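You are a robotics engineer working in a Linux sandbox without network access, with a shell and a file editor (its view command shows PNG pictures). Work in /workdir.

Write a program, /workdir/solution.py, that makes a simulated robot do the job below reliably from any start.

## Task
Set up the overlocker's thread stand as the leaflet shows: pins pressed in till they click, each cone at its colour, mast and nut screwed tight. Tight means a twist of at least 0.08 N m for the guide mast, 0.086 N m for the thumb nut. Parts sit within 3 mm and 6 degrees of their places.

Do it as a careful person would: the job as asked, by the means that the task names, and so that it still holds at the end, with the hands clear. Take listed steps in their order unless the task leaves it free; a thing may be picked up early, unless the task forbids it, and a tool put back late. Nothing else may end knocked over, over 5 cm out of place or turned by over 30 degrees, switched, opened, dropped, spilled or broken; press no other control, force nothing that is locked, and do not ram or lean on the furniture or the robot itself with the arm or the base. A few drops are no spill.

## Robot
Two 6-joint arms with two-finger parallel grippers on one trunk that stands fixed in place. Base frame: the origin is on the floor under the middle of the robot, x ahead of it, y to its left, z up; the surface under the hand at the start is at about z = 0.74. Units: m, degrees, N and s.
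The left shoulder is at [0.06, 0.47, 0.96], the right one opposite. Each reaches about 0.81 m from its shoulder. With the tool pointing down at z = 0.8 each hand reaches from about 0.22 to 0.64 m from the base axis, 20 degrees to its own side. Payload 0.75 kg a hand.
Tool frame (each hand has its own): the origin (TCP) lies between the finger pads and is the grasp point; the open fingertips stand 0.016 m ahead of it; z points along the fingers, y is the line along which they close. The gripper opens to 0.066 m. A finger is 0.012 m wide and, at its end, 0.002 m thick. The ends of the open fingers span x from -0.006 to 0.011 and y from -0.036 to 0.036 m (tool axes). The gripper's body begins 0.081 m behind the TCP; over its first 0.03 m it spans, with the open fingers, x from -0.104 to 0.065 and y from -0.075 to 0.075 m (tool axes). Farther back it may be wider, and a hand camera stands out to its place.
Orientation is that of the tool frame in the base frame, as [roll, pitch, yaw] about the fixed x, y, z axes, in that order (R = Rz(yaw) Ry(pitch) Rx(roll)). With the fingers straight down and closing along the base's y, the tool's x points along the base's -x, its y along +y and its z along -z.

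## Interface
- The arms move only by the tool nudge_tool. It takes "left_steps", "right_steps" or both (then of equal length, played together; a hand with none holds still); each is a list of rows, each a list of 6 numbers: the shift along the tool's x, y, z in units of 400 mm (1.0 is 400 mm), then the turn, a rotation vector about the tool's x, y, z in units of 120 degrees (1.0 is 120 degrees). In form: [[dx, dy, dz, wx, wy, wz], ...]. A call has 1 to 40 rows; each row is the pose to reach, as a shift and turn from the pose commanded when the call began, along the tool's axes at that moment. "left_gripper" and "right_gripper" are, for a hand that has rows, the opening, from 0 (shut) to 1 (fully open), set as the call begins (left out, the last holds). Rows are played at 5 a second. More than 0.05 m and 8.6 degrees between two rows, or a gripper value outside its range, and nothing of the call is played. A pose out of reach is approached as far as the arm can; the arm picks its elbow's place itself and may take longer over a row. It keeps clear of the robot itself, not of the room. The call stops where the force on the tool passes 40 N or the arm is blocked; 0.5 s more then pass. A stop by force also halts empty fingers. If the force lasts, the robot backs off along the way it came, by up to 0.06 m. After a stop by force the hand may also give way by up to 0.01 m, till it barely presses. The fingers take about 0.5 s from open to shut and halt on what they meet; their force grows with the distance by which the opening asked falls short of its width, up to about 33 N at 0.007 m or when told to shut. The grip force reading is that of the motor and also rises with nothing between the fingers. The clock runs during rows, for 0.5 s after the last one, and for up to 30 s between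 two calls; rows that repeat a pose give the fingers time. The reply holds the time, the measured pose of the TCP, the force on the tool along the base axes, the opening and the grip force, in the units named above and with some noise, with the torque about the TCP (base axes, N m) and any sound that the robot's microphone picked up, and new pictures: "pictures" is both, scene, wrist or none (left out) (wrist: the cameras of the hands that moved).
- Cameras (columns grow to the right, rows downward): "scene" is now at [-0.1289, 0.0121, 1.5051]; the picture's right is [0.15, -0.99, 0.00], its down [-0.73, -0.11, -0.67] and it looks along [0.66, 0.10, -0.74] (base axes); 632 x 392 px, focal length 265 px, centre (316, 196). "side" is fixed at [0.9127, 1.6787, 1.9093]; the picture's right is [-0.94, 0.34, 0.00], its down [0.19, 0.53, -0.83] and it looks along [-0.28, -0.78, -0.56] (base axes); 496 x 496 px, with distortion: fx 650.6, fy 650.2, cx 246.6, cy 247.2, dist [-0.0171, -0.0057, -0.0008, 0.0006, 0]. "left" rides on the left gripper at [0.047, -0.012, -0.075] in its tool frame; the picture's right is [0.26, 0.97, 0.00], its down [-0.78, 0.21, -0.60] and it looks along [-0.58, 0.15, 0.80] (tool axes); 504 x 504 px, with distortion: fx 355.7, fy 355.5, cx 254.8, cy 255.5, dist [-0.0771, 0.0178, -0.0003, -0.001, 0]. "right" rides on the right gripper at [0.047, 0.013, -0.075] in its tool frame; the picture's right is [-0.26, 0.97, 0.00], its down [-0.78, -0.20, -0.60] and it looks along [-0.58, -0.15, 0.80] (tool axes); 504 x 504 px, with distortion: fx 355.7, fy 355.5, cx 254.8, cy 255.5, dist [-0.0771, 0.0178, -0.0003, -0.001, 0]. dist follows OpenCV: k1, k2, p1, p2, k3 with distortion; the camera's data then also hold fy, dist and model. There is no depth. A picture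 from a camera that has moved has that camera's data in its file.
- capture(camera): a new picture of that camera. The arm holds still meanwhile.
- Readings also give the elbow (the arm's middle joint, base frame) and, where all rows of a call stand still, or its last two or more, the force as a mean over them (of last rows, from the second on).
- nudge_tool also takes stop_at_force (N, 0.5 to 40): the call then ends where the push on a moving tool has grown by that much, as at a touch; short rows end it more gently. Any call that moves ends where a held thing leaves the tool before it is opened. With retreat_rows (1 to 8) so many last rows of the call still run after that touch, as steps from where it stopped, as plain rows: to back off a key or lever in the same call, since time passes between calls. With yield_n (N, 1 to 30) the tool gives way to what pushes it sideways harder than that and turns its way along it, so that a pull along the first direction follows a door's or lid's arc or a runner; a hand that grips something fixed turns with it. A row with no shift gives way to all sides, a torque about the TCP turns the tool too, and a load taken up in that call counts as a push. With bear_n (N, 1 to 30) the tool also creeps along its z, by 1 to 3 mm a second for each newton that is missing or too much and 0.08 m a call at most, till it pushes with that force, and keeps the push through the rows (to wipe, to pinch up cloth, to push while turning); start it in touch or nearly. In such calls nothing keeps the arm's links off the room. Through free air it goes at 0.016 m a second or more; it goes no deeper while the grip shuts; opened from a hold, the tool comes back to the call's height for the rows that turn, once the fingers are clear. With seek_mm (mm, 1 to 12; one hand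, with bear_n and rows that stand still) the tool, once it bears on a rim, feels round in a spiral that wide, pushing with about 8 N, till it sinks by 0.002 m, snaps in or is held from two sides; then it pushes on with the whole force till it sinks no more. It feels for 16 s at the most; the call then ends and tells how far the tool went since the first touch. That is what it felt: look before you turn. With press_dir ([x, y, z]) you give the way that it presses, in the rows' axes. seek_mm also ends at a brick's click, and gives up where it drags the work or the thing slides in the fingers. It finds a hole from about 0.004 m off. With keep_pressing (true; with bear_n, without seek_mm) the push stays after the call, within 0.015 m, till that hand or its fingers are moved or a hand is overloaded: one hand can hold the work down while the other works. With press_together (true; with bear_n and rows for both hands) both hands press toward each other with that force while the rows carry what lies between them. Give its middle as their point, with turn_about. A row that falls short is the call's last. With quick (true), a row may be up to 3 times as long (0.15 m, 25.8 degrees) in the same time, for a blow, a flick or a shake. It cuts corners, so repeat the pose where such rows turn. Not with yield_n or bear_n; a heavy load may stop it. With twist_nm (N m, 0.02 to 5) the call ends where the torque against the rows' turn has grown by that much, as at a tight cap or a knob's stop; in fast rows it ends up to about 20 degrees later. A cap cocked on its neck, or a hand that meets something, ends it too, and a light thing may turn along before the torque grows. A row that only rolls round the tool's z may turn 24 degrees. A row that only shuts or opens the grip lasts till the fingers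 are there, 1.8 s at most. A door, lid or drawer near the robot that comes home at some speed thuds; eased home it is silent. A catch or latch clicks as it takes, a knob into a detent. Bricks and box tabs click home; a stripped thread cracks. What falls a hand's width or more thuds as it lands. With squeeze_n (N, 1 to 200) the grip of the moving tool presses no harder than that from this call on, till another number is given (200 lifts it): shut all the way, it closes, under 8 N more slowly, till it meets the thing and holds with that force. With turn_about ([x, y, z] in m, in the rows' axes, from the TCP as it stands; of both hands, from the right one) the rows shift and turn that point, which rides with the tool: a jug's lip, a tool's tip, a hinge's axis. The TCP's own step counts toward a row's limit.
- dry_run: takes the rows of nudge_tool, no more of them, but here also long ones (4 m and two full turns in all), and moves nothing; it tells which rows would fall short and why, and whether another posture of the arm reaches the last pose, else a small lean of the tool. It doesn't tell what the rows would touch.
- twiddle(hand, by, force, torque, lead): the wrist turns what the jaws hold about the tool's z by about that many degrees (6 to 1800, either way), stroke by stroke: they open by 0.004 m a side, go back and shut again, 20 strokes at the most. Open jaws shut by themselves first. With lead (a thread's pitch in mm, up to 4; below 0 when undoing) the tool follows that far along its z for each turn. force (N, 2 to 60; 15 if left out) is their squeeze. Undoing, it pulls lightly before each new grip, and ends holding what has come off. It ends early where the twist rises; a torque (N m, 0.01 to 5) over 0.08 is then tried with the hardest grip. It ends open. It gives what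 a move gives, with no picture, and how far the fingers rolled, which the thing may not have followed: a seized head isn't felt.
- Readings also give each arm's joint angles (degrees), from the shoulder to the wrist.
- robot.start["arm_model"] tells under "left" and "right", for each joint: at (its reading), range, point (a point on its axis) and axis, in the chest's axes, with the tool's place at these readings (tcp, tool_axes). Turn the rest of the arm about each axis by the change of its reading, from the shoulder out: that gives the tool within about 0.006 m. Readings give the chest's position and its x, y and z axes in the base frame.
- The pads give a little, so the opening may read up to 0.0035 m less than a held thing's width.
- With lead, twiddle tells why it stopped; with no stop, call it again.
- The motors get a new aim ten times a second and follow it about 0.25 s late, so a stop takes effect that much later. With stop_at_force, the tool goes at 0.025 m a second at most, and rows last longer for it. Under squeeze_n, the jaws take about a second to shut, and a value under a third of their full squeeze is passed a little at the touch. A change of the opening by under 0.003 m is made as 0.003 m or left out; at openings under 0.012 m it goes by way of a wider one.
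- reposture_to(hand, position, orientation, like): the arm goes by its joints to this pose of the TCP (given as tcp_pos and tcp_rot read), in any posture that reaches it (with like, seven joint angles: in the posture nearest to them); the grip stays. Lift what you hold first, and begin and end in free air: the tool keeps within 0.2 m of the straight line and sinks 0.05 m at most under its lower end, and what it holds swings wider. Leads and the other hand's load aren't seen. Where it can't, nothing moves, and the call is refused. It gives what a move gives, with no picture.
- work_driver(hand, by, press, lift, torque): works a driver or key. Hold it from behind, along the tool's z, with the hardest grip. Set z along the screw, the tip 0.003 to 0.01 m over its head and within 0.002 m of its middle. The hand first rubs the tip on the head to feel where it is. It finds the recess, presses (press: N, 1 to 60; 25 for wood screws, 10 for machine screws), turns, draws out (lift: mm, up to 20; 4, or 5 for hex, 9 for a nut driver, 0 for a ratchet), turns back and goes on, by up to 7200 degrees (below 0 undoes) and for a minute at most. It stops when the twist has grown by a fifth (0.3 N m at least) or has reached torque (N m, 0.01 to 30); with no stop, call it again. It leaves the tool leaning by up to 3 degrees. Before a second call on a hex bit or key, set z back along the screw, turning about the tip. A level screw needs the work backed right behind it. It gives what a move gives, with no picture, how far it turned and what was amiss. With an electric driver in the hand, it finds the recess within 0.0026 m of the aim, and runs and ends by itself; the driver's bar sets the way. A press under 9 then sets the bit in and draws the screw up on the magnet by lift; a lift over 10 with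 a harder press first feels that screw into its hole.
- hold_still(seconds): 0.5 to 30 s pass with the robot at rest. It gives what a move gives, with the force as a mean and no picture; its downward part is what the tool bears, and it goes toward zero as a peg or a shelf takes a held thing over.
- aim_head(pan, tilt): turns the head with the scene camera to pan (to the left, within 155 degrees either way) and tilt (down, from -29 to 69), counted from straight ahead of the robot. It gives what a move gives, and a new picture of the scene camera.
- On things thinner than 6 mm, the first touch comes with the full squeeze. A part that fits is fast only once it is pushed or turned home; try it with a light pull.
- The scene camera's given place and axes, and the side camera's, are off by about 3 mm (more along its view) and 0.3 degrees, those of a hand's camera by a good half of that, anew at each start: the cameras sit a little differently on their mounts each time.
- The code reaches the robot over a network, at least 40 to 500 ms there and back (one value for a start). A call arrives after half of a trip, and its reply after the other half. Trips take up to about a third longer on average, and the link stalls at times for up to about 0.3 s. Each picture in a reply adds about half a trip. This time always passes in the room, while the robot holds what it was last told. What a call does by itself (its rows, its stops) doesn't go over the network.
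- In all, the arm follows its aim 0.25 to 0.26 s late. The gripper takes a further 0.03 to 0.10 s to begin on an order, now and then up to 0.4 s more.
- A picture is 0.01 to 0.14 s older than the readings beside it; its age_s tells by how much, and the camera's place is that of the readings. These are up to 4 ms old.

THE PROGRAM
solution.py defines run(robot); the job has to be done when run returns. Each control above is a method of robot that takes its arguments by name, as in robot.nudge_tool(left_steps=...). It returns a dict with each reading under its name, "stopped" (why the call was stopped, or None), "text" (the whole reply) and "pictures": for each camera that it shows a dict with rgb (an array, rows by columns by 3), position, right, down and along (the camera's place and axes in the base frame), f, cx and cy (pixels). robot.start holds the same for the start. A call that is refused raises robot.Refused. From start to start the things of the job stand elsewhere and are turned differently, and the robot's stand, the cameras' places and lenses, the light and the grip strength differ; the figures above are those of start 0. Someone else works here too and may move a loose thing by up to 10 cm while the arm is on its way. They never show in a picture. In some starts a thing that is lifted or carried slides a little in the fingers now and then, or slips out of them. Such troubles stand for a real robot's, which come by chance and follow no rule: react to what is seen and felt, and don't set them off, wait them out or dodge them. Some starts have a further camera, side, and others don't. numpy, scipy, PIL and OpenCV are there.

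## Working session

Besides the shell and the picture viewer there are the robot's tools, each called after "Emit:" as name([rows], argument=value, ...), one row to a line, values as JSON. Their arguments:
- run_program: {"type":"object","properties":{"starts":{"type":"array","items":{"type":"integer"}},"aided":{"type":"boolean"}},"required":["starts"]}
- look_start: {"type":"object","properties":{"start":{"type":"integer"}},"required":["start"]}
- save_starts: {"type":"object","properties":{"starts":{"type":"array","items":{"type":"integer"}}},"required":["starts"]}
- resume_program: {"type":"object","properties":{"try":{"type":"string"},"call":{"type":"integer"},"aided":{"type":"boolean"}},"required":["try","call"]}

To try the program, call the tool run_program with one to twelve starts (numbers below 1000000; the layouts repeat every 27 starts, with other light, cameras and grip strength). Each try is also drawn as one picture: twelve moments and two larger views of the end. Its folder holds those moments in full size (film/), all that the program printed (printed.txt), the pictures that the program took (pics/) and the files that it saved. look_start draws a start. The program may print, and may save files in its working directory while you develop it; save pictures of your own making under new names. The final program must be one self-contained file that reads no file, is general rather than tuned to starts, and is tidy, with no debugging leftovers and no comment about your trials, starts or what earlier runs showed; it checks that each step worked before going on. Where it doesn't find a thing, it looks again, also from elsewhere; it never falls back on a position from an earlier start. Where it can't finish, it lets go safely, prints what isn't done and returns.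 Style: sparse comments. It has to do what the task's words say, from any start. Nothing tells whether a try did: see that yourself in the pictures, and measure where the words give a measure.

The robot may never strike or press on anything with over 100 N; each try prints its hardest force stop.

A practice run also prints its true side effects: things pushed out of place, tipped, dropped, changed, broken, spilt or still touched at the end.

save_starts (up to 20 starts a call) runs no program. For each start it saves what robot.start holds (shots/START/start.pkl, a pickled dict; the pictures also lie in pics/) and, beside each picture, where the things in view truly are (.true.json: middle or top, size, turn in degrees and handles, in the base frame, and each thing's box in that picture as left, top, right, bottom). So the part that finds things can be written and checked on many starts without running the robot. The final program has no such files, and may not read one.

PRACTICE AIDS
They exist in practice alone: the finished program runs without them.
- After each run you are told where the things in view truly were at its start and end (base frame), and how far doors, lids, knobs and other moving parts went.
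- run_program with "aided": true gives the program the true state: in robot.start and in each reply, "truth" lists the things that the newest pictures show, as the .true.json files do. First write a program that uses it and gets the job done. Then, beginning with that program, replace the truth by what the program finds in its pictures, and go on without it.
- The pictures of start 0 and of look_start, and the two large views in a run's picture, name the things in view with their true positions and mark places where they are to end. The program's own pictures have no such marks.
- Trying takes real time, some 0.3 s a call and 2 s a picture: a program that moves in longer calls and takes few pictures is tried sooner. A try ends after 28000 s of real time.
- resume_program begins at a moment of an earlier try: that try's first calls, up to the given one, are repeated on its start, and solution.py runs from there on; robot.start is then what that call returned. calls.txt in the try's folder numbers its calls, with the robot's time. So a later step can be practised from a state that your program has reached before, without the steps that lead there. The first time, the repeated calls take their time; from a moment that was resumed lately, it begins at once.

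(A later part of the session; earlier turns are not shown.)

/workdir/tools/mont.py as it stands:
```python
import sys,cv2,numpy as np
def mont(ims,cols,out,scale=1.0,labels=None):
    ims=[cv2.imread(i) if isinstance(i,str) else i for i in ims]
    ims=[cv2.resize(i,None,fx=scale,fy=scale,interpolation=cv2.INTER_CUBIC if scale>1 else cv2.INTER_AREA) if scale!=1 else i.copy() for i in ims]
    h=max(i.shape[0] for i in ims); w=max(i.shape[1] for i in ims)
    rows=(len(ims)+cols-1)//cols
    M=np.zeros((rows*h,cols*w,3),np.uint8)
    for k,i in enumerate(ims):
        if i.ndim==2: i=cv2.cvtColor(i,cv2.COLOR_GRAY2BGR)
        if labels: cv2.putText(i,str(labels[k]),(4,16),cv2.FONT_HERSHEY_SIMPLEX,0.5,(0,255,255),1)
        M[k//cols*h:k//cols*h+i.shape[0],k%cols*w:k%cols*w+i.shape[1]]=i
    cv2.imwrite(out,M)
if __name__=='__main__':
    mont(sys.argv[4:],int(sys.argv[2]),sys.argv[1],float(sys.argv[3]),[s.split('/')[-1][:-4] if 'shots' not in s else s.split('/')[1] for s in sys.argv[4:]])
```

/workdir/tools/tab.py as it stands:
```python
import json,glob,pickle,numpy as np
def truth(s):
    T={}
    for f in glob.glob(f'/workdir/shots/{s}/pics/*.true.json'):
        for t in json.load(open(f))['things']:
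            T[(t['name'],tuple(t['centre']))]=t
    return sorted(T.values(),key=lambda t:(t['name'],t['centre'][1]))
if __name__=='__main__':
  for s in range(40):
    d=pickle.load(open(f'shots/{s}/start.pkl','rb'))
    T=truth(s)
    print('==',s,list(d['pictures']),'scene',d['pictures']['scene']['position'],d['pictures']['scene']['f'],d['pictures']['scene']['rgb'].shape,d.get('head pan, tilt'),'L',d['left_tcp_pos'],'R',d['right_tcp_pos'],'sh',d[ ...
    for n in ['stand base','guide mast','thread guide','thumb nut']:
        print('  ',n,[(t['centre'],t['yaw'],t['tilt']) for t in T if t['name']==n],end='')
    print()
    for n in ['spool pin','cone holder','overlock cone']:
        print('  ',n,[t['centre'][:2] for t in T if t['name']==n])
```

View /workdir/v/a.png

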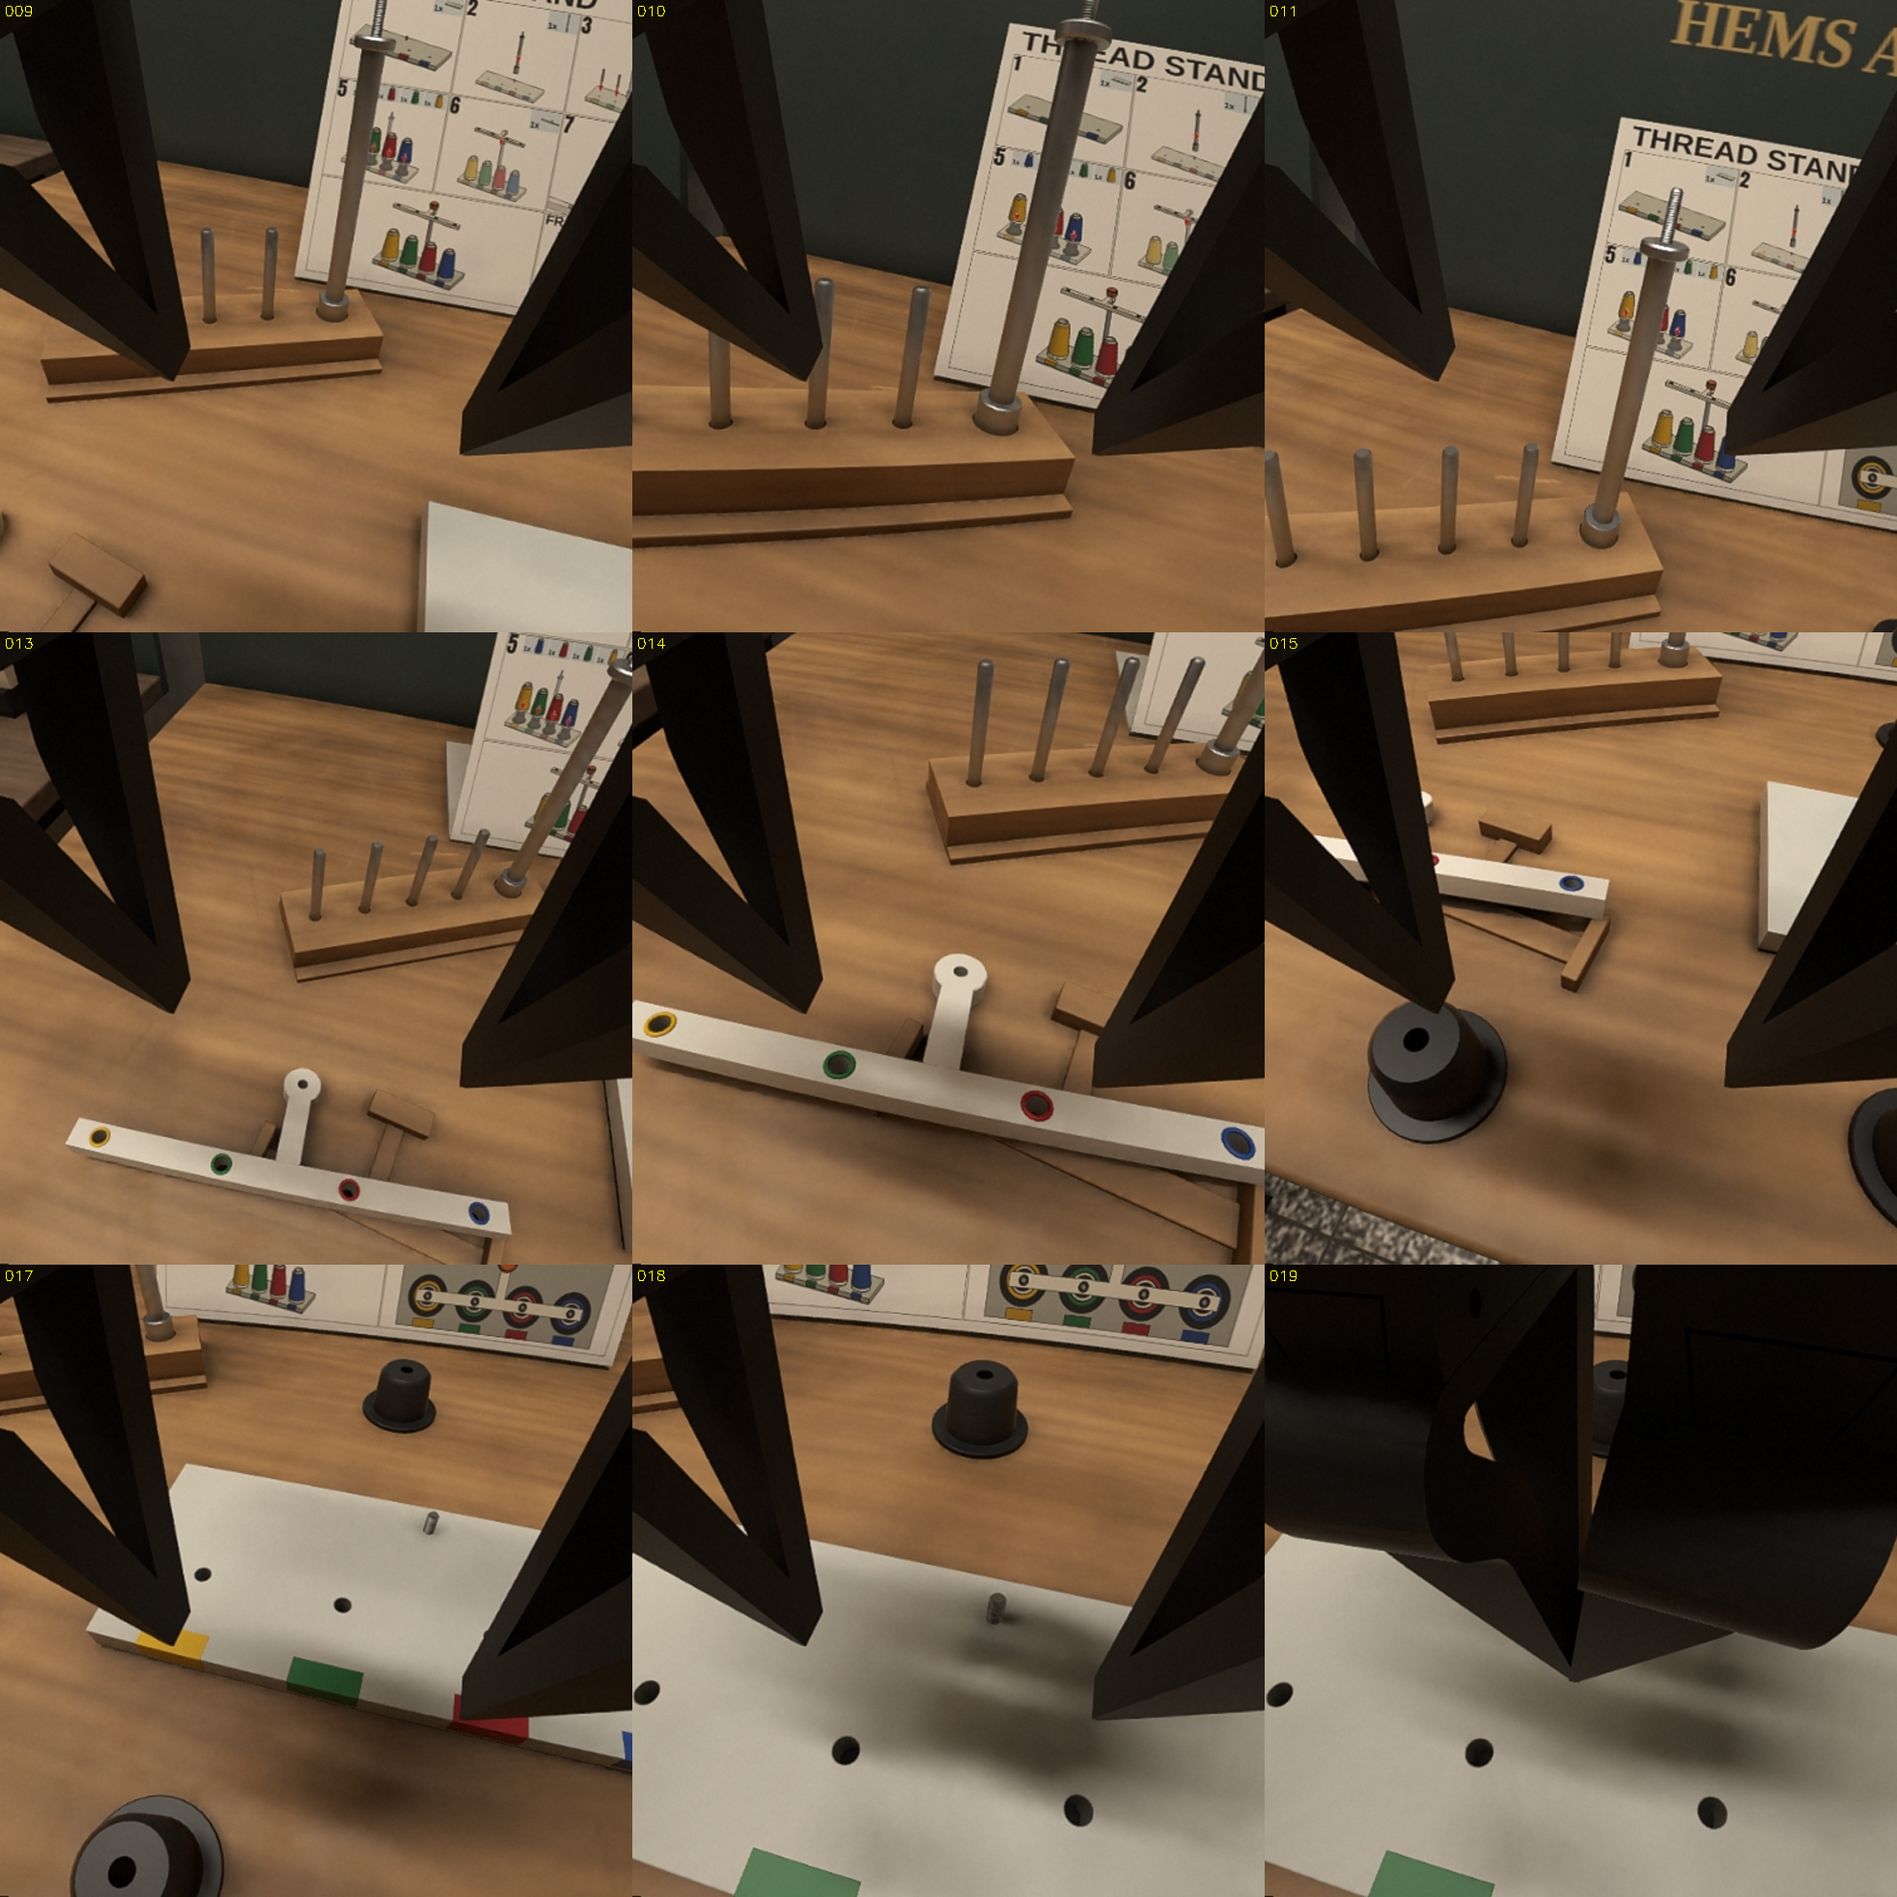

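```bash
cd /workdir
cat > tools/kin.py <<'E'
import numpy as np
from scipy.spatial.transform import Rotation as Ro
def rot(rpy): return Ro.from_euler('xyz', rpy, degrees=True).as_matrix()
def Rx(a): c,s=np.cos(a),np.sin(a); return np.array([[1,0,0],[0,c,-s],[0,s,c]])
def Ry(a): c,s=np.cos(a),np.sin(a); return np.array([[c,0,s],[0,1,0],[-s,0,c]])
def Rz(a): c,s=np.cos(a),np.sin(a); return np.array([[c,-s,0],[s,c,0],[0,0,1]])
SIDE={'left':1,'right':-1}
UP=np.array([0.05955,0,0.3]); FORE=0.3; HAND=0.1997
FL=np.array([[0,0,1],[0,1,0],[-1,0,0.]])
def fk(h,q,full=False):
    s=SIDE[h]; sh=np.array([0.06,0.47*s,0.96])
    R1=Rz(-s*q[0]); R2=R1@Ry(q[1]); el=sh+R2@UP
    R3=R2@Ry(q[2]-np.pi/2); w=el+R3[:,0]*FORE
    R4=R3@Rx(-s*q[3]); R5=R4@Ry(q[4]); R6=R5@Rx(-s*q[5])
    p=w+R6[:,0]*HAND
    if full: return p,R6@FL,[sh,sh,el,w,w,w],[-s*R1[:,2],R1[:,1],R1[:,1],-s*R3[:,0],R4[:,1],-s*R5[:,0]]
    return p,R6@FL
def ik(h,p,R,near=None):
    s=SIDE[h]; sh=np.array([0.06,0.47*s,0.96])
    d=p-R[:,2]*HAND-sh
    a=np.arctan2(d[1],d[0]); r=np.hypot(d[0],d[1]); D=np.linalg.norm(d); U=np.linalg.norm(UP)
    c=(U*U+D*D-FORE**2)/(2*U*D)
    if c>=1: return None
    q2=np.pi/2-np.arctan2(d[2],r)-np.arccos(c)-np.arctan2(UP[0],UP[2])
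    e=Ry(q2)@UP
    q3=np.arctan2(e[2]-d[2],r-e[0])+np.pi/2-q2
    M=(Rz(a)@Ry(q2+q3-np.pi/2)).T@R@FL.T
    q5=np.arccos(np.clip(M[0,0],-1,1)); q4=np.arctan2(M[1,0],-M[2,0]); q6=np.arctan2(M[0,1],M[0,2])
    S=[np.array([-s*a,q2,q3,-s*q4,q5,-s*q6]),np.array([-s*a,q2,q3,-s*q4+np.pi,-q5,-s*q6+np.pi])]
    S=[(x+np.pi)%(2*np.pi)-np.pi for x in S]
    if near is None: return S[0]
    return min(S,key=lambda x:np.abs(x-near).sum())
def jq(r,h): return np.radians(np.array(r[h+'_joint angles'])[[0,1,3,4,5,6]])
E
python3 - <<'E'
import sys,pickle; sys.path.insert(0,'tools')
from kin import *
L=pickle.load(open('runs/004_start0/log.pkl','rb'))
for r in L[::2]:
  for h in SIDE:
    p,R=fk(h,jq(r,h)); P=np.array(r[h+'_tcp_pos']); RR=rot(r[h+'_tcp_rot'])
    q=ik(h,P,RR)
    print(h,np.round((p-P)*1000,1),np.round(Ro.from_matrix(R@RR.T).as_rotvec(degrees=True),2),np.round(np.degrees(q-jq(r,h)),2))
print(L[-1]['text'][-600:])
print({k:v for k,v in L[-1]['pictures']['left'].items() if k!='rgb'})
E
```

```text
left [-0.2 -0.5 -0.3] [ 0.01  0.14 -0.08] [-0.05 -0.1   0.08 -0.07 -0.09  0.05]
right [-0.  -0.2 -0.3] [-0.03  0.06  0.01] [ 0.02  0.03 -0.11 -0.04  0.03  0.02]
left [ 0.  -0.1 -0.3] [0.01 0.14 0.02] [ 0.03 -0.1   0.07 -0.07 -0.09  0.02]Traceback (most recent call last):
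  File "<stdin>", line 8, in <module>
TypeError: unsupported operand type(s) for -: 'NoneType' and 'float'
```

```bash
cd /workdir; cat > tools/exp_base.py <<'E'
import pickle
DOWN = np.diag([-1., 1., -1.])
def Rw(pitch=0, yaw=0, roll=0):
    return rot([0, 0, yaw]) @ rot([0, -pitch, 0]) @ DOWN @ rot([0,0,roll])
class X:
    def __init__(s, robot):
        s.robot=robot; st=robot.start; s.log=[]; s.r=st
        s.cmd = {h: (np.array(st[h + '_tcp_pos']), rot(st[h + '_tcp_rot'])) for h in ('left', 'right')}
    def move(s, h, p, R=None, pics=None, hold=0, tag='', step=0.03, **kw):
        p0, R0 = s.cmd[h]
        if R is None: R=R0
        p=np.array(p,float)
        assert ik(h,p,R) is not None,(h,p)
        d = R0.T @ (p - p0)
        w = Ro.from_matrix(R0.T @ R).as_rotvec(degrees=True)
        n = int(max(1, np.ceil(np.linalg.norm(d) / step), np.ceil(np.linalg.norm(w) / 7)))
        rows = [list(d * k / n / 0.4) + list(w * k / n / 120) for k in list(range(1, n + 1)) + [n]*hold]
        if pics: kw['pictures'] = pics
        r = s.robot.nudge_tool(**{h + '_steps': rows}, **kw)
        s.cmd[h] = (p, R)
        return s.rec(r,h,tag)
    def rec(s,r,h,tag=''):
        s.r=r
        s.log.append(dict(r,hand=h,cmd=s.cmd[h],tag=tag))
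        return r
    def save(s):
        pickle.dump(s.log, open('log.pkl', 'wb'))
E
cat > tools/e2.py <<'E'
def run(robot):
    x=X(robot)
    for h,p0,R in (('left',np.array([0.38,0.2,0.9]),Rw(0)),('right',np.array([0.40,0.0,0.88]),Rw(40,30))):
        x.move(h,p0,R,tag='go')
        for k in range(3): x.rec(robot.hold_still(seconds=1),h,'hold')
        for ax in range(3):
            p=p0.copy()
            for d in [2]*6+[-2]*12+[2]*6:
                p[ax]+=d*1e-3
                x.move(h,p,tag='step%d'%ax)
        for k in range(3): x.rec(robot.hold_still(seconds=2),h,'hold')
        print(robot.dry_run(**{h+'_steps':[[0,0,0,0,0,0],[0.02,0,0,0,0,0],[-1,0,0,0,0,0]]})['text'])
        r=robot.reposture_to(hand=h,position=list(p0+[0,0,0.05]),orientation=list(Ro.from_matrix(R).as_euler('xyz',degrees=True)))
        x.cmd[h]=(p0+[0,0,0.05],R); x.rec(r,h,'repost'); print(r['text'][:300])
        x.move(h,p0,R,tag='go')
        x.move(h,p0+[0,0.15*SIDE[h],0.1],R,tag='go')
    x.save()
E
cat tools/kin.py tools/exp_base.py tools/e2.py > solution.py
```

```text
(no output)
```

Emit:
run_program(starts=[0])

```text
start 0: the program ran to its end; ended at 158 s after 166 calls; force stops 0; side effects: none; picture: runs/005_start0/film.png
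truly, at the start (base frame, m): stand base middle [0.416, 0.091, 0.756], turned -89.0 degrees; cone holder middle [0.255, 0.361, 0.757], turned 75.0 degrees; overlock cone middle [0.638, -0.231, 0.792], turned 67.0 degrees; cone holder middle [0.59, 0.125, 0.757], turned -62.0 degrees; overlock cone middle [0.37, -0.193, 0.792], turned -140.0 degrees; cone holder middle [0.271, 0.171, 0.757], turned -123.0 degrees; overlock cone middle [0.393, -0.352, 0.792], turned 162.0 degrees; cone holder middle [0.264, -0.054, 0.757], turned 76.0 degrees; overlock cone middle [0.516, -0.202, 0.792], turned 60.0 degrees; thread guide middle [0.368, 0.443, 0.753], turned -85.0 degrees; spool pin middle [0.52, 0.47, 0.791], turned -62.0 degrees; spool pin middle [0.539, 0.435, 0.791], turned -62.0 degrees; spool pin middle [0.557, 0.399, 0.791], turned -62.0 degrees; spool pin middle [0.576, 0.364, 0.791], turned -62.0 degrees; guide mast middle [0.598, 0.322, 0.858], turned -62.0 degrees; thumb nut middle [0.274, -0.198, 0.75], turned 167.0 degrees
truly, at the end (base frame, m): stand base middle [0.416, 0.091, 0.756], turned -89.0 degrees; cone holder middle [0.255, 0.361, 0.757], turned 75.0 degrees; overlock cone middle [0.638, -0.231, 0.792], turned 67.0 degrees; cone holder middle [0.59, 0.125, 0.757], turned -62.0 degrees; overlock cone middle [0.37, -0.193, 0.792], turned -140.0 degrees; cone holder middle [0.271, 0.171, 0.757], turned -123.0 degrees; overlock cone middle [0.393, -0.352, 0.792], turned 162.0 degrees; cone holder middle [0.264, -0.054, 0.757], turned 76.0 degrees; overlock cone middle [0.516, -0.202, 0.792], turned 60.0 degrees; thread guide middle [0.368, 0.443, 0.753], turned -85.0 degrees; spool pin middle [0.52, 0.47, 0.791], turned -62.0 degrees; spool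 pin middle [0.539, 0.435, 0.791], turned -62.0 degrees; spool pin middle [0.557, 0.399, 0.791], turned -62.0 degrees; spool pin middle [0.576, 0.364, 0.791], turned -62.0 degrees; guide mast middle [0.598, 0.322, 0.858], turned -62.0 degrees; thumb nut middle [0.274, -0.198, 0.75], turned 167.0 degrees
left hand would fall short: row 3 (row 3: the arm is stretched; short by 0.197 m and 0.0 degrees; no clear posture reaches the last pose from here)
clock: 75.1
left_tcp_pos: [0.3766, 0.2025, 0.9288]
left_tcp_rot: [178.1, -2.2, -179.8]
left_contact_force: [-1.2, 0.4, -7.3]
left_moment: [-0.09, -0.24, 0.03]
left_opening: 0.066
left_grasp_force: 0.1
left_joint angles: [40.2, 16.5, 0.0, 93.4, 0.0, 73.0, 40.3]
left_elbow: [0.1692, 0.3781, 1.2309]
ri
right hand would fall short: row 3 (row 3: the arm is stretched; short by 0.236 m and 0.0 degrees; no clear posture reaches the last pose from here)
clock: 154.4
left_tcp_pos: [0.3796, 0.3507, 0.9931]
left_tcp_rot: [179.6, -1.2, -179.8]
left_contact_force: [1.0, 0.1, -1.1]
left_moment: [-0.02, 0.01, 0.0]
left_opening: 0.066
left_grasp_force: 0.0
left_joint angles: [20.5, -1.1, 0.0, 104.3, 0.0, 78.1, 20.6]
left_elbow: [0.1101, 0.451, 1.2611]
righ
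```

```bash
cd /workdir; python3 - <<'E'
import sys,pickle; sys.path.insert(0,'tools')
from kin import *
np.set_printoptions(suppress=True,linewidth=200,precision=2)
L=pickle.load(open('runs/005_start0/log.pkl','rb'))
for i,r in enumerate(L):
    h=r['hand']
    if h=='right' and i>100 or (h=='left' and 28<i<52): continue
    P=np.array(r[h+'_tcp_pos']); RR=rot(r[h+'_tcp_rot'])
    qc=ik(h,*r['cmd']); q=ik(h,P,RR)
    print(i,r['tag'],'cmd',np.round(r['cmd'][0]*1000).astype(int),'e',np.round((P-r['cmd'][0])*1000,1),'eq',np.degrees(q-qc).round(2),r[h+'_contact_force'])
E
```

```text
0 go cmd [380 200 900] e [-2.9  2.8  2.4] eq [ 0.04 -0.71  0.59 -0.18  0.39  0.12] [-8.4, 8.4, 0.5]
1 hold cmd [380 200 900] e [-2.3  1.7  2.1] eq [ 0.1  -0.58  0.44 -0.17  0.26  0.17] [-8.1, 7.6, 1.6]
2 hold cmd [380 200 900] e [-1.9  1.3  2.3] eq [ 0.14 -0.54  0.35 -0.24  0.25  0.24] [-6.2, 6.1, 1.9]
3 hold cmd [380 200 900] e [-1.7  1.1  2.3] eq [ 0.1  -0.53  0.33 -0.16  0.19  0.17] [-6.7, 6.5, 0.0]
4 step0 cmd [382 200 900] e [-2.4  0.1  2.7] eq [ 0.26 -0.63  0.4  -0.14  0.08  0.32] [-9.7, 7.5, -0.9]
5 step0 cmd [384 200 900] e [-2.2 -0.6  3. ] eq [ 0.31 -0.63  0.35 -0.13 -0.01  0.46] [-10.1, 8.2, -0.1]
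6 step0 cmd [386 200 900] e [-2.5 -1.   2.7] eq [ 0.41 -0.57  0.31 -0.21  0.03  0.6 ] [-10.1, 8.0, -1.4]
7 step0 cmd [388 200 900] e [-2.6 -0.2  2.8] eq [ 0.34 -0.68  0.46 -0.21 -0.02  0.42] [-10.2, 7.7, -1.9]
8 step0 cmd [390 200 900] e [-2.7 -1.   2.3] eq [ 0.42 -0.57  0.4  -0.21 -0.06  0.51] [-9.7, 8.5, -1.2]
9 step0 cmd [392 200 900] e [-2.3 -0.2  2.3] eq [ 0.31 -0.6   0.46 -0.21 -0.09  0.39] [-10.4, 8.5, -1.7]
10 step0 cmd [390 200 900] e [ 0.1 -0.4  2.3] eq [ 0.12 -0.26 -0.08 -0.21  0.1   0.21] [-3.9, 2.7, 1.5]
11 step0 cmd [388 200 900] e [ 2.  -0.4  2.2] eq [-0.04 -0.   -0.46 -0.21  0.23  0.05] [3.1, -3.3, 1.6]
12 step0 cmd [386 200 900] e [ 3.1 -0.2  1.3] eq [-0.15  0.27 -0.7  -0.22  0.33 -0.16] [4.7, -3.2, 2.9]
13 step0 cmd [384 200 900] e [ 2.1 -0.4 -0.7] eq [-0.06  0.53 -0.68 -0.18  0.42  0.01] [6.4, -4.9, 2.3]
14 step0 cmd [382 200 900] e [ 1.5  0.6 -3.3] eq [-0.1   0.81 -0.55 -0.22  0.44 -0.  ] [7.5, -6.4, 1.1]
15 step0 cmd [380 200 900] e [ 1.6  0.9 -4.9] eq [-0.13  1.   -0.51 -0.24  0.34 -0.03] [9.1, -6.5, 1.0]
16 step0 cmd [378 200 900] e [ 2.   0.  -5.9] eq [-0.11  1.28 -0.73 -0.16  0.36 -0.04] [9.1, -7.4, 0.9]
17 step0 cmd [376 200 900] e [ 1.8  0.3 -7.4] eq [-0.11  1.51 -0.76 -0.18  0.44 -0.04] [10.5, -7.9, -0.2]
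18 step0 cmd [374 200 900] e [ 1.7 -0.2 -9.1] eq [-0.05  1.78 -0.81 -0.19  0.36  0.03] [11.0, -8.2, -1.4]
19 step0 cmd [372 200 900] e [ 1.7  0.8 -9.6] eq [-0.15  1.8  -0.72 -0.2   0.4  -0.07] [11.2, -8.5, -0.6]
20 step0 cmd [370 200 900] e [ 1.   0.8 -8.9] eq [-0.09  1.57 -0.5  -0.19  0.27 -0.12] [11.0, -7.9, -0.1]
21 step0 cmd [368 200 900] e [ 1.8  0.4 -8.6] eq [-0.13  1.69 -0.75 -0.18  0.39 -0.15] [10.6, -8.6, -0.9]
22 step0 cmd [370 200 900] e [-0.2  0.3 -8.6] eq [ 0.1   1.4  -0.31 -0.25  0.17  0.1 ] [9.5, -7.1, -1.2]
23 step0 cmd [372 200 900] e [-2.2  0.3 -8.5] eq [ 0.28  1.14  0.07 -0.25  0.05  0.29] [1.9, -2.8, -4.1]
24 step0 cmd [374 200 900] e [-3.3  0.3 -7.8] eq [ 0.37  0.85  0.35 -0.24 -0.09  0.48] [-3.7, 2.4, -5.2]
25 step0 cmd [376 200 900] e [-3.2  0.4 -6.5] eq [ 0.35  0.66  0.37 -0.24 -0.05  0.45] [-5.8, 3.8, -4.4]
26 step0 cmd [378 200 900] e [-2.4  1.  -4.7] eq [ 0.2   0.38  0.42 -0.22 -0.1   0.3 ] [-6.5, 4.9, -4.3]
27 step0 cmd [380 200 900] e [-2.5  0.7 -2.5] eq [ 0.23  0.05  0.46 -0.19 -0.09  0.32] [-7.9, 5.6, -2.8]
28 step1 cmd [380 202 900] e [-0.8 -0.2 -2.2] eq [ 0.21  0.29  0.01 -0.27  0.03  0.32] [-1.7, -0.3, -0.9]
52 step2 cmd [380 200 902] e [-0.3 -1.5 -5.7] eq [ 0.28  0.99 -0.33 -0.22  0.03  0.37] [6.2, -6.3, -0.9]
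53 step2 cmd [380 200 904] e [-0.6 -0.4 -7.6] eq [ 0.2   1.15 -0.17 -0.24 -0.    0.3 ] [1.9, -1.6, -2.6]
54 step2 cmd [380 200 906] e [-1.   0.  -9.4] eq [ 0.17  1.33 -0.06 -0.18 -0.07  0.24] [0.6, -0.7, -4.3]
55 step2 cmd [380 200 908] e [ -1.6   0.5 -11. ] eq [ 0.21  1.44  0.11 -0.28 -0.15  0.32] [-0.9, -0.4, -5.3]
56 step2 cmd [380 200 910] e [ -2.5   1.2 -12.4] eq [ 0.23  1.52  0.29 -0.3  -0.12  0.34] [-2.4, 1.7, -6.2]
57 step2 cmd [380 200 912] e [ -3.    1.6 -13.6] eq [ 0.2   1.62  0.38 -0.24 -0.1   0.39] [-1.1, 0.6, -6.7]
58 step2 cmd [380 200 910] e [ -2.8   1.5 -11.2] eq [ 0.2   1.48  0.1  -0.24  0.32  0.38] [-1.0, 0.1, -4.8]
59 step2 cmd [380 200 908] e [-1.7  0.8 -9. ] eq [ 0.19  1.31 -0.12 -0.29  0.35  0.3 ] [3.0, -2.6, -1.8]
60 step2 cmd [380 200 906] e [-0.8  0.4 -6.6] eq [ 0.15  1.12 -0.33 -0.27  0.47  0.25] [3.7, -3.8, -0.3]
61 step2 cmd [380 200 904] e [ 0.2 -0.3 -4.6] eq [ 0.15  0.96 -0.51 -0.31  0.45  0.28] [6.7, -6.0, 1.5]
62 step2 cmd [380 200 902] e [ 0.4 -0.4 -2.6] eq [ 0.11  0.8  -0.68 -0.23  0.72  0.2 ] [2.8, -3.0, 0.6]
63 step2 cmd [380 200 900] e [ 1.1 -1.3 -1. ] eq [ 0.16  0.65 -0.79 -0.28  0.62  0.27] [4.8, -5.2, 1.5]
64 step2 cmd [380 200 898] e [ 1.5 -1.3  0.5] eq [ 0.11  0.41 -0.74 -0.25  0.53  0.32] [6.1, -5.4, 2.4]
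65 step2 cmd [380 200 896] e [ 1.8 -1.6  1.3] eq [ 0.14  0.29 -0.72 -0.31  0.41  0.38] [5.4, -3.9, 2.2]
66 step2 cmd [380 200 894] e [ 2.1 -1.7  3.1] eq [ 0.09  0.15 -0.89 -0.23  0.65  0.29] [4.3, -4.0, 3.0]
67 step2 cmd [380 200 892] e [ 2.3 -2.1  4.7] eq [ 0.14 -0.04 -0.93 -0.29  0.67  0.36] [4.6, -3.0, 3.8]
68 step2 cmd [380 200 890] e [ 2.  -1.8  5. ] eq [ 0.13 -0.23 -0.71 -0.28  0.49  0.35] [2.5, -1.6, 3.7]
69 step2 cmd [380 200 888] e [ 2.5 -2.2  6.8] eq [ 0.12 -0.36 -0.89 -0.26  0.66  0.34] [1.3, -1.5, 4.8]
70 step2 cmd [380 200 890] e [ 2.2 -1.7  3.9] eq [ 0.1  -0.2  -0.51 -0.26  0.13  0.31] [3.1, -2.6, 3.7]
71 step2 cmd [380 200 892] e [ 2.  -1.6  1.7] eq [ 0.07 -0.01 -0.34 -0.19 -0.16  0.26] [2.3, -2.4, 1.7]
72 step2 cmd [380 200 894] e [ 1.  -1.  -0.3] eq [ 0.14  0.17 -0.19 -0.3  -0.14  0.38] [0.0, -1.0, 0.8]
73 step2 cmd [380 200 896] e [-0.2  0.3 -2.3] eq [ 0.1   0.33 -0.02 -0.27  0.03  0.32] [-3.1, 2.6, -1.8]
74 step2 cmd [380 200 898] e [-0.5  0.6 -4.2] eq [ 0.1   0.5   0.12 -0.28 -0.14  0.32] [-3.5, 2.5, -2.9]
75 step2 cmd [380 200 900] e [-1.2  1.  -6. ] eq [ 0.1   0.64  0.29 -0.22 -0.23  0.29] [-1.0, 2.3, -3.1]
76 hold cmd [380 200 900] e [-0.9  1.  -5.3] eq [ 0.1   0.57  0.24 -0.29 -0.19  0.33] [-1.8, 0.8, -3.9]
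77 hold cmd [380 200 900] e [-0.6  0.9 -4.8] eq [ 0.08  0.58  0.12 -0.29 -0.08  0.31] [-0.9, -0.2, -3.3]
78 hold cmd [380 200 900] e [-0.4  0.8 -4.4] eq [ 0.04  0.54  0.09 -0.21 -0.08  0.23] [-0.6, 0.4, -2.1]
79 repost cmd [380 200 950] e [ -3.4   2.5 -21.2] eq [ 0.05  2.34  0.85 -0.02 -0.28  0.22] [-1.2, 0.4, -7.3]
80 go cmd [380 200 900] e [-0.5  0.1  1.3] eq [ 0.04 -0.01 -0.25 -0.03  0.55  0.16] [2.0, -1.2, 4.5]
81 go cmd [ 380  350 1000] e [  0.6  -1.4 -14.5] eq [ 0.17  2.11  0.37  0.02 -0.46  0.25] [5.9, -2.8, -4.0]
82 go cmd [400   0 880] e [ 1.6  0.5 11.4] eq [-0.04 -0.98 -0.46  0.55  0.78  0.09] [1.4, 1.0, 4.7]
83 hold cmd [400   0 880] e [ 1.4  0.8 10.7] eq [-0.06 -0.99 -0.18  0.19  0.25 -0.06] [1.8, 1.2, 4.7]
84 hold cmd [400   0 880] e [ 1.3  0.6 10. ] eq [-0.05 -0.96 -0.09  0.01  0.2   0.06] [0.1, 0.1, 4.1]
85 hold cmd [400   0 880] e [1.1 0.5 9.5] eq [-0.05 -0.92 -0.09  0.15  0.22 -0.04] [-0.1, 0.0, 4.0]
86 step0 cmd [402   0 880] e [-0.9  0.5  9.3] eq [ 0.18 -1.06  0.19 -0.2   0.26  0.4 ] [-2.7, -2.4, 3.0]
87 step0 cmd [404   0 880] e [-2.5 -0.3  6.9] eq [ 0.31 -1.01  0.55 -0.47  0.22  0.64] [-5.6, -7.3, 2.9]
88 step0 cmd [406   0 880] e [-2.3 -0.5  5.9] eq [ 0.25 -0.89  0.45 -0.15  0.3   0.26] [-6.0, -9.8, 2.4]
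89 step0 cmd [408   0 880] e [-2.4 -1.5  5.7] eq [ 0.2  -1.02  0.73 -0.29  0.15  0.39] [-6.7, -8.9, 1.5]
90 step0 cmd [410   0 880] e [-2.5 -1.5  5.6] eq [ 0.17 -1.05  0.81 -0.22  0.01  0.32] [-5.8, -10.0, 2.5]
91 step0 cmd [412   0 880] e [-2.7 -1.5  5.6] eq [ 0.19 -1.07  0.85 -0.25  0.    0.37] [-5.8, -9.8, 1.9]
92 step0 cmd [410   0 880] e [-0.6 -1.3  5.7] eq [ 0.   -0.85  0.43  0.02  0.11  0.01] [-5.3, -8.7, 2.4]
93 step0 cmd [408   0 880] e [ 1.6 -1.2  5.9] eq [-0.21 -0.69  0.15  0.13  0.03 -0.06] [-0.4, -4.0, 2.8]
94 step0 cmd [406   0 880] e [2.5 0.2 5.9] eq [-0.2  -0.43 -0.27  0.12  0.11 -0.1 ] [1.2, 2.1, 2.5]
95 step0 cmd [404   0 880] e [2.5 0.3 4.7] eq [-0.18 -0.29 -0.26 -0.1   0.04  0.07] [2.8, 4.5, 1.9]
96 step0 cmd [402   0 880] e [2.4 0.6 3.4] eq [-0.17 -0.12 -0.33 -0.04  0.02  0.06] [3.9, 4.2, 1.2]
97 step0 cmd [400   0 880] e [ 1.6 -0.6  0.1] eq [-0.16  0.05 -0.05 -0.16 -0.05  0.24] [4.0, 5.4, 1.1]
98 step0 cmd [398   0 880] e [ 1.3 -0.7 -1.5] eq [-0.15  0.2  -0.08  0.01 -0.02  0.07] [4.7, 7.1, -0.2]
99 step0 cmd [396   0 880] e [ 1.7 -0.4 -2.1] eq [-0.18  0.3  -0.08 -0.21 -0.22  0.19] [4.9, 6.9, 0.2]
100 step0 cmd [394   0 880] e [ 2.4 -0.1 -2.9] eq [-0.26  0.5  -0.3   0.04 -0.19 -0.09] [4.4, 6.8, -1.0]
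```

```bash
cd /workdir; cat > tools/e3.py <<'E'
def run(robot):
    x=X(robot)
    rng=np.random.default_rng(1)
    B=[t for t in robot.start['truth'] if t['name']=='stand base'][0]
    c=np.array(B['centre'])
    x.move('right',[0.33,-0.45,1.05],Rw(0)); 
    for h in ('left','right'):
        s=SIDE[h]
        n=0
        while n<22:
            sh=np.array([0.06,0.47*s]); az=np.degrees(np.arctan2(*(c[:2]-sh)[::-1]))
            R=Rw(rng.choice([0,0,15,30,45,60]),az*0.8+rng.uniform(-35,35),rng.uniform(-25,25))
            D=rng.uniform(0.10,0.25)
            d=R@np.array([-0.1,0,1.])
            p=c+np.r_[rng.uniform(-0.04,0.04,2),0]-d*D
            q=ik(h,p,R)
            if q is None or p[2]<0.86 or p[2]>1.0 or q[2]<0.5 or q[2]>2.6 or q[4]<0.3 or abs(q[3])>1.5: continue
            if h=='left' and p[0]>0.47: continue
            if h=='right' and p[1]<-0.12 and p[2]<0.93: continue
            n+=1
            x.move(h,p,R,'wrist',hold=2,tag='view')
            if n%7==0:
                q2=q+np.radians([3,0,0,0,0,0])*s; x.move(h,*fk(h,q2)); x.move(h,p,R,'wrist',hold=2,tag='again')
        x.move(h,[p[0],p[1],1.03],R) if ik(h,np.array([p[0],p[1],1.03]),R) is not None else None
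        x.move(h,[0.3,0.45*s,1.05],Rw(0))
    for r in x.log:
        for p in r['pictures'].values(): pass
    x.save()
E
cat tools/kin.py tools/exp_base.py tools/e3.py > solution.py
```

```text
(no output)
```

Emit:
run_program(starts=[0,12,7], aided=true)

```text
start 0: the program ran to its end; ended at 125 s after 61 calls; force stops 0; side effects: none; picture: runs/006_start0/film.png
truly, at the start (base frame, m): stand base middle [0.416, 0.091, 0.756], turned -89.0 degrees; cone holder middle [0.255, 0.361, 0.757], turned 75.0 degrees; overlock cone middle [0.638, -0.231, 0.792], turned 67.0 degrees; cone holder middle [0.59, 0.125, 0.757], turned -62.0 degrees; overlock cone middle [0.37, -0.193, 0.792], turned -140.0 degrees; cone holder middle [0.271, 0.171, 0.757], turned -123.0 degrees; overlock cone middle [0.393, -0.352, 0.792], turned 162.0 degrees; cone holder middle [0.264, -0.054, 0.757], turned 76.0 degrees; overlock cone middle [0.516, -0.202, 0.792], turned 60.0 degrees; thread guide middle [0.368, 0.443, 0.753], turned -85.0 degrees; spool pin middle [0.52, 0.47, 0.791], turned -62.0 degrees; spool pin middle [0.539, 0.435, 0.791], turned -62.0 degrees; spool pin middle [0.557, 0.399, 0.791], turned -62.0 degrees; spool pin middle [0.576, 0.364, 0.791], turned -62.0 degrees; guide mast middle [0.598, 0.322, 0.858], turned -62.0 degrees; thumb nut middle [0.274, -0.198, 0.75], turned 167.0 degrees
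truly, at the end (base frame, m): stand base middle [0.416, 0.091, 0.756], turned -89.0 degrees; cone holder middle [0.255, 0.361, 0.757], turned 75.0 degrees; overlock cone middle [0.638, -0.231, 0.792], turned 67.0 degrees; cone holder middle [0.59, 0.125, 0.757], turned -62.0 degrees; overlock cone middle [0.37, -0.193, 0.792], turned -140.0 degrees; cone holder middle [0.271, 0.171, 0.757], turned -123.0 degrees; overlock cone middle [0.393, -0.352, 0.792], turned 162.0 degrees; cone holder middle [0.264, -0.054, 0.757], turned 76.0 degrees; overlock cone middle [0.516, -0.202, 0.792], turned 60.0 degrees; thread guide middle [0.368, 0.443, 0.753], turned -85.0 degrees; spool pin middle [0.52, 0.47, 0.791], turned -62.0 degrees; spool pin middle [0.539, 0.435, 0.791], turned -62.0 degrees; spool pin middle [0.557, 0.399, 0.791], turned -62.0 degrees; spool pin middle [0.576, 0.364, 0.791], turned -62.0 degrees; guide mast middle [0.598, 0.322, 0.858], turned -62.0 degrees; thumb nut middle [0.274, -0.198, 0.75], turned 167.0 degrees

start 12: the program ran to its end; ended at 126 s after 60 calls; force stops 0; side effects: none; picture: runs/006_start12/film.png
truly, at the start (base frame, m): stand base middle [0.457, 0.004, 0.756], turned -88.0 degrees; cone holder middle [0.597, -0.088, 0.757], turned 97.0 degrees; overlock cone middle [0.634, -0.341, 0.792], turned 76.0 degrees; cone holder middle [0.31, -0.025, 0.757], turned -128.0 degrees; overlock cone middle [0.434, -0.208, 0.792], turned -113.0 degrees; cone holder middle [0.339, -0.185, 0.757], turned -101.0 degrees; overlock cone middle [0.443, -0.367, 0.792], turned -41.0 degrees; cone holder middle [0.336, 0.169, 0.757], turned 98.0 degrees; overlock cone middle [0.581, -0.205, 0.792], turned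 162.0 degrees; thread guide middle [0.394, 0.371, 0.75], turned 141.0 degrees; spool pin middle [0.635, 0.385, 0.791], turned -106.0 degrees; spool pin middle [0.624, 0.346, 0.791], turned -106.0 degrees; spool pin middle [0.613, 0.308, 0.791], turned -106.0 degrees; spool pin middle [0.602, 0.269, 0.791], turned -106.0 degrees; guide mast middle [0.589, 0.223, 0.858], turned -106.0 degrees; thumb nut middle [0.386, -0.282, 0.75], turned -45.0 degrees
truly, at the end (base frame, m): stand base middle [0.457, 0.004, 0.756], turned -88.0 degrees; cone holder middle [0.597, -0.088, 0.757], turned 97.0 degrees; overlock cone middle [0.634, -0.341, 0.792], turned 76.0 degrees; cone holder middle [0.31, -0.025, 0.757], turned -128.0 degrees; overlock cone middle [0.434, -0.208, 0.792], turned -113.0 degrees; cone holder middle [0.339, -0.185, 0.757], turned -101.0 degrees; overlock cone middle [0.443, -0.367, 0.792], turned -41.0 degrees; cone holder middle [0.336, 0.169, 0.757], turned 98.0 degrees; overlock cone middle [0.581, -0.205, 0.792], turned 162.0 degrees; thread guide middle [0.394, 0.371, 0.75], turned 141.0 degrees; spool pin middle [0.635, 0.385, 0.791], turned -106.0 degrees; spool pin middle [0.624, 0.346, 0.791], turned -106.0 degrees; spool pin middle [0.613, 0.308, 0.791], turned -106.0 degrees; spool pin middle [0.602, 0.269, 0.791], turned -106.0 degrees; guide mast middle [0.589, 0.223, 0.858], turned -106.0 degrees; thumb nut middle [0.386, -0.282, 0.75], turned -45.0 degrees

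start 7: the program ran to its end; ended at 129 s after 61 calls; force stops 0; side effects: none; picture: runs/006_start7/film.png
truly, at the start (base frame, m): stand base middle [0.439, -0.045, 0.756], turned -91.0 degrees; cone holder middle [0.592, 0.091, 0.757], turned -34.0 degrees; overlock cone middle [0.518, -0.355, 0.792], turned -103.0 degrees; cone holder middle [0.556, -0.071, 0.757], turned 52.0 degrees; overlock cone middle [0.348, -0.258, 0.792], turned 42.0 degrees; cone holder middle [0.283, -0.033, 0.757], turned 71.0 degrees; overlock cone middle [0.436, -0.407, 0.792], turned -97.0 degrees; cone holder middle [0.321, -0.379, 0.757], turned -174.0 degrees; overlock cone middle [0.595, -0.187, 0.792], turned 95.0 degrees; thread guide middle [0.317, 0.351, 0.75], turned 130.0 degrees; spool pin middle [0.516, 0.366, 0.791], turned -66.0 degrees; spool pin middle [0.533, 0.329, 0.791], turned -66.0 degrees; spool pin middle [0.549, 0.293, 0.791], turned -66.0 degrees; spool pin middle [0.565, 0.256, 0.791], turned -66.0 degrees; guide mast middle [0.585, 0.212, 0.858], turned -66.0 degrees; thumb nut middle [0.246, -0.271, 0.75], turned 147.0 degrees
truly, at the end (base frame, m): stand base middle [0.439, -0.045, 0.756], turned -91.0 degrees; cone holder middle [0.592, 0.091, 0.757], turned -34.0 degrees; overlock cone middle [0.518, -0.355, 0.792], turned -103.0 degrees; cone holder middle [0.556, -0.071, 0.757], turned 52.0 degrees; overlock cone middle [0.348, -0.258, 0.792], turned 42.0 degrees; cone holder middle [0.283, -0.033, 0.757], turned 71.0 degrees; overlock cone middle [0.436, -0.407, 0.792], turned -97.0 degrees; cone holder middle [0.321, -0.379, 0.757], turned -174.0 degrees; overlock cone middle [0.595, -0.187, 0.792],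 turned 95.0 degrees; thread guide middle [0.317, 0.351, 0.75], turned 130.0 degrees; spool pin middle [0.516, 0.366, 0.791], turned -66.0 degrees; spool pin middle [0.533, 0.329, 0.791], turned -66.0 degrees; spool pin middle [0.549, 0.293, 0.791], turned -66.0 degrees; spool pin middle [0.565, 0.256, 0.791], turned -66.0 degrees; guide mast middle [0.585, 0.212, 0.858], turned -66.0 degrees; thumb nut middle [0.246, -0.271, 0.75], turned 147.0 degrees
```

```bash
cd /workdir; cat > tools/cam.py <<'E'
import numpy as np, cv2
class Cam:
    def __init__(s,pic,R=None,p=None):
        s.K=np.array([[pic['f'],0,pic['cx']],[0,pic.get('fy',pic['f']),pic['cy']],[0,0,1.]])
        s.d=np.array(pic.get('dist',np.zeros(5)),float)
        M=np.array([pic['right'],pic['down'],pic['along']]).T; u,_,v=np.linalg.svd(M)
        s.R=u@v if R is None else R
        s.p=np.array(pic['position'],float) if p is None else p
        s.rgb=pic['rgb']
    def proj(s,X,R=None,p=None):
        R=s.R if R is None else R; p=s.p if p is None else p
        Y=(np.asarray(X,float)-p)@R
        z=np.maximum(Y[...,2],1e-3)
        x=np.clip(Y[...,0]/z,-1.6,1.6); y=np.clip(Y[...,1]/z,-1.6,1.6); r2=x*x+y*y
        k1,k2,p1,p2,k3=s.d; g=1+r2*(k1+r2*(k2+r2*k3))
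        return np.stack([s.K[0,0]*(x*g+2*p1*x*y+p2*(r2+2*x*x))+s.K[0,2],s.K[1,1]*(y*g+p1*(r2+2*y*y)+2*p2*x*y)+s.K[1,2]],-1)
    def ray(s,uv):
        uv=np.asarray(uv,float)
        n=cv2.undistortPoints(uv.reshape(-1,1,2),s.K,s.d).reshape(-1,2)
        d=np.c_[n,np.ones(len(n))]@s.R.T
        return (d/np.linalg.norm(d,axis=1)[:,None]).reshape(uv.shape[:-1]+(3,))
    def plane(s,uv,z):
        d=s.ray(uv); return s.p+d*((z-s.p[2])/d[...,2])[...,None]
E
python3 - <<'E'
import sys,pickle; sys.path.insert(0,'tools')
from kin import *; from cam import *; from mont import mont
L=pickle.load(open('runs/006_start0/log.pkl','rb'))
ims=[]
for r in L:
    if not r['pictures']: continue
    c=Cam(r['pictures'][r['hand']]); im=c.rgb[:,:,::-1].copy()
    X=np.array([[-.15,-.06,0],[.15,-.06,0],[.15,.06,0],[-.15,.06,0]])@Rz(np.radians(-89)).T+[0.416,0.091,0.76]
    P=np.concatenate([np.linspace(X[i],X[(i+1)%4],30) for i in range(4)])
    for u in c.proj(P): cv2.circle(im,tuple(u.astype(int)),2,(255,0,255),-1)
    ims.append(im)
mont(ims[::4][:12],4,'v/a.png',0.8)
E
```

```text
(no output)
```

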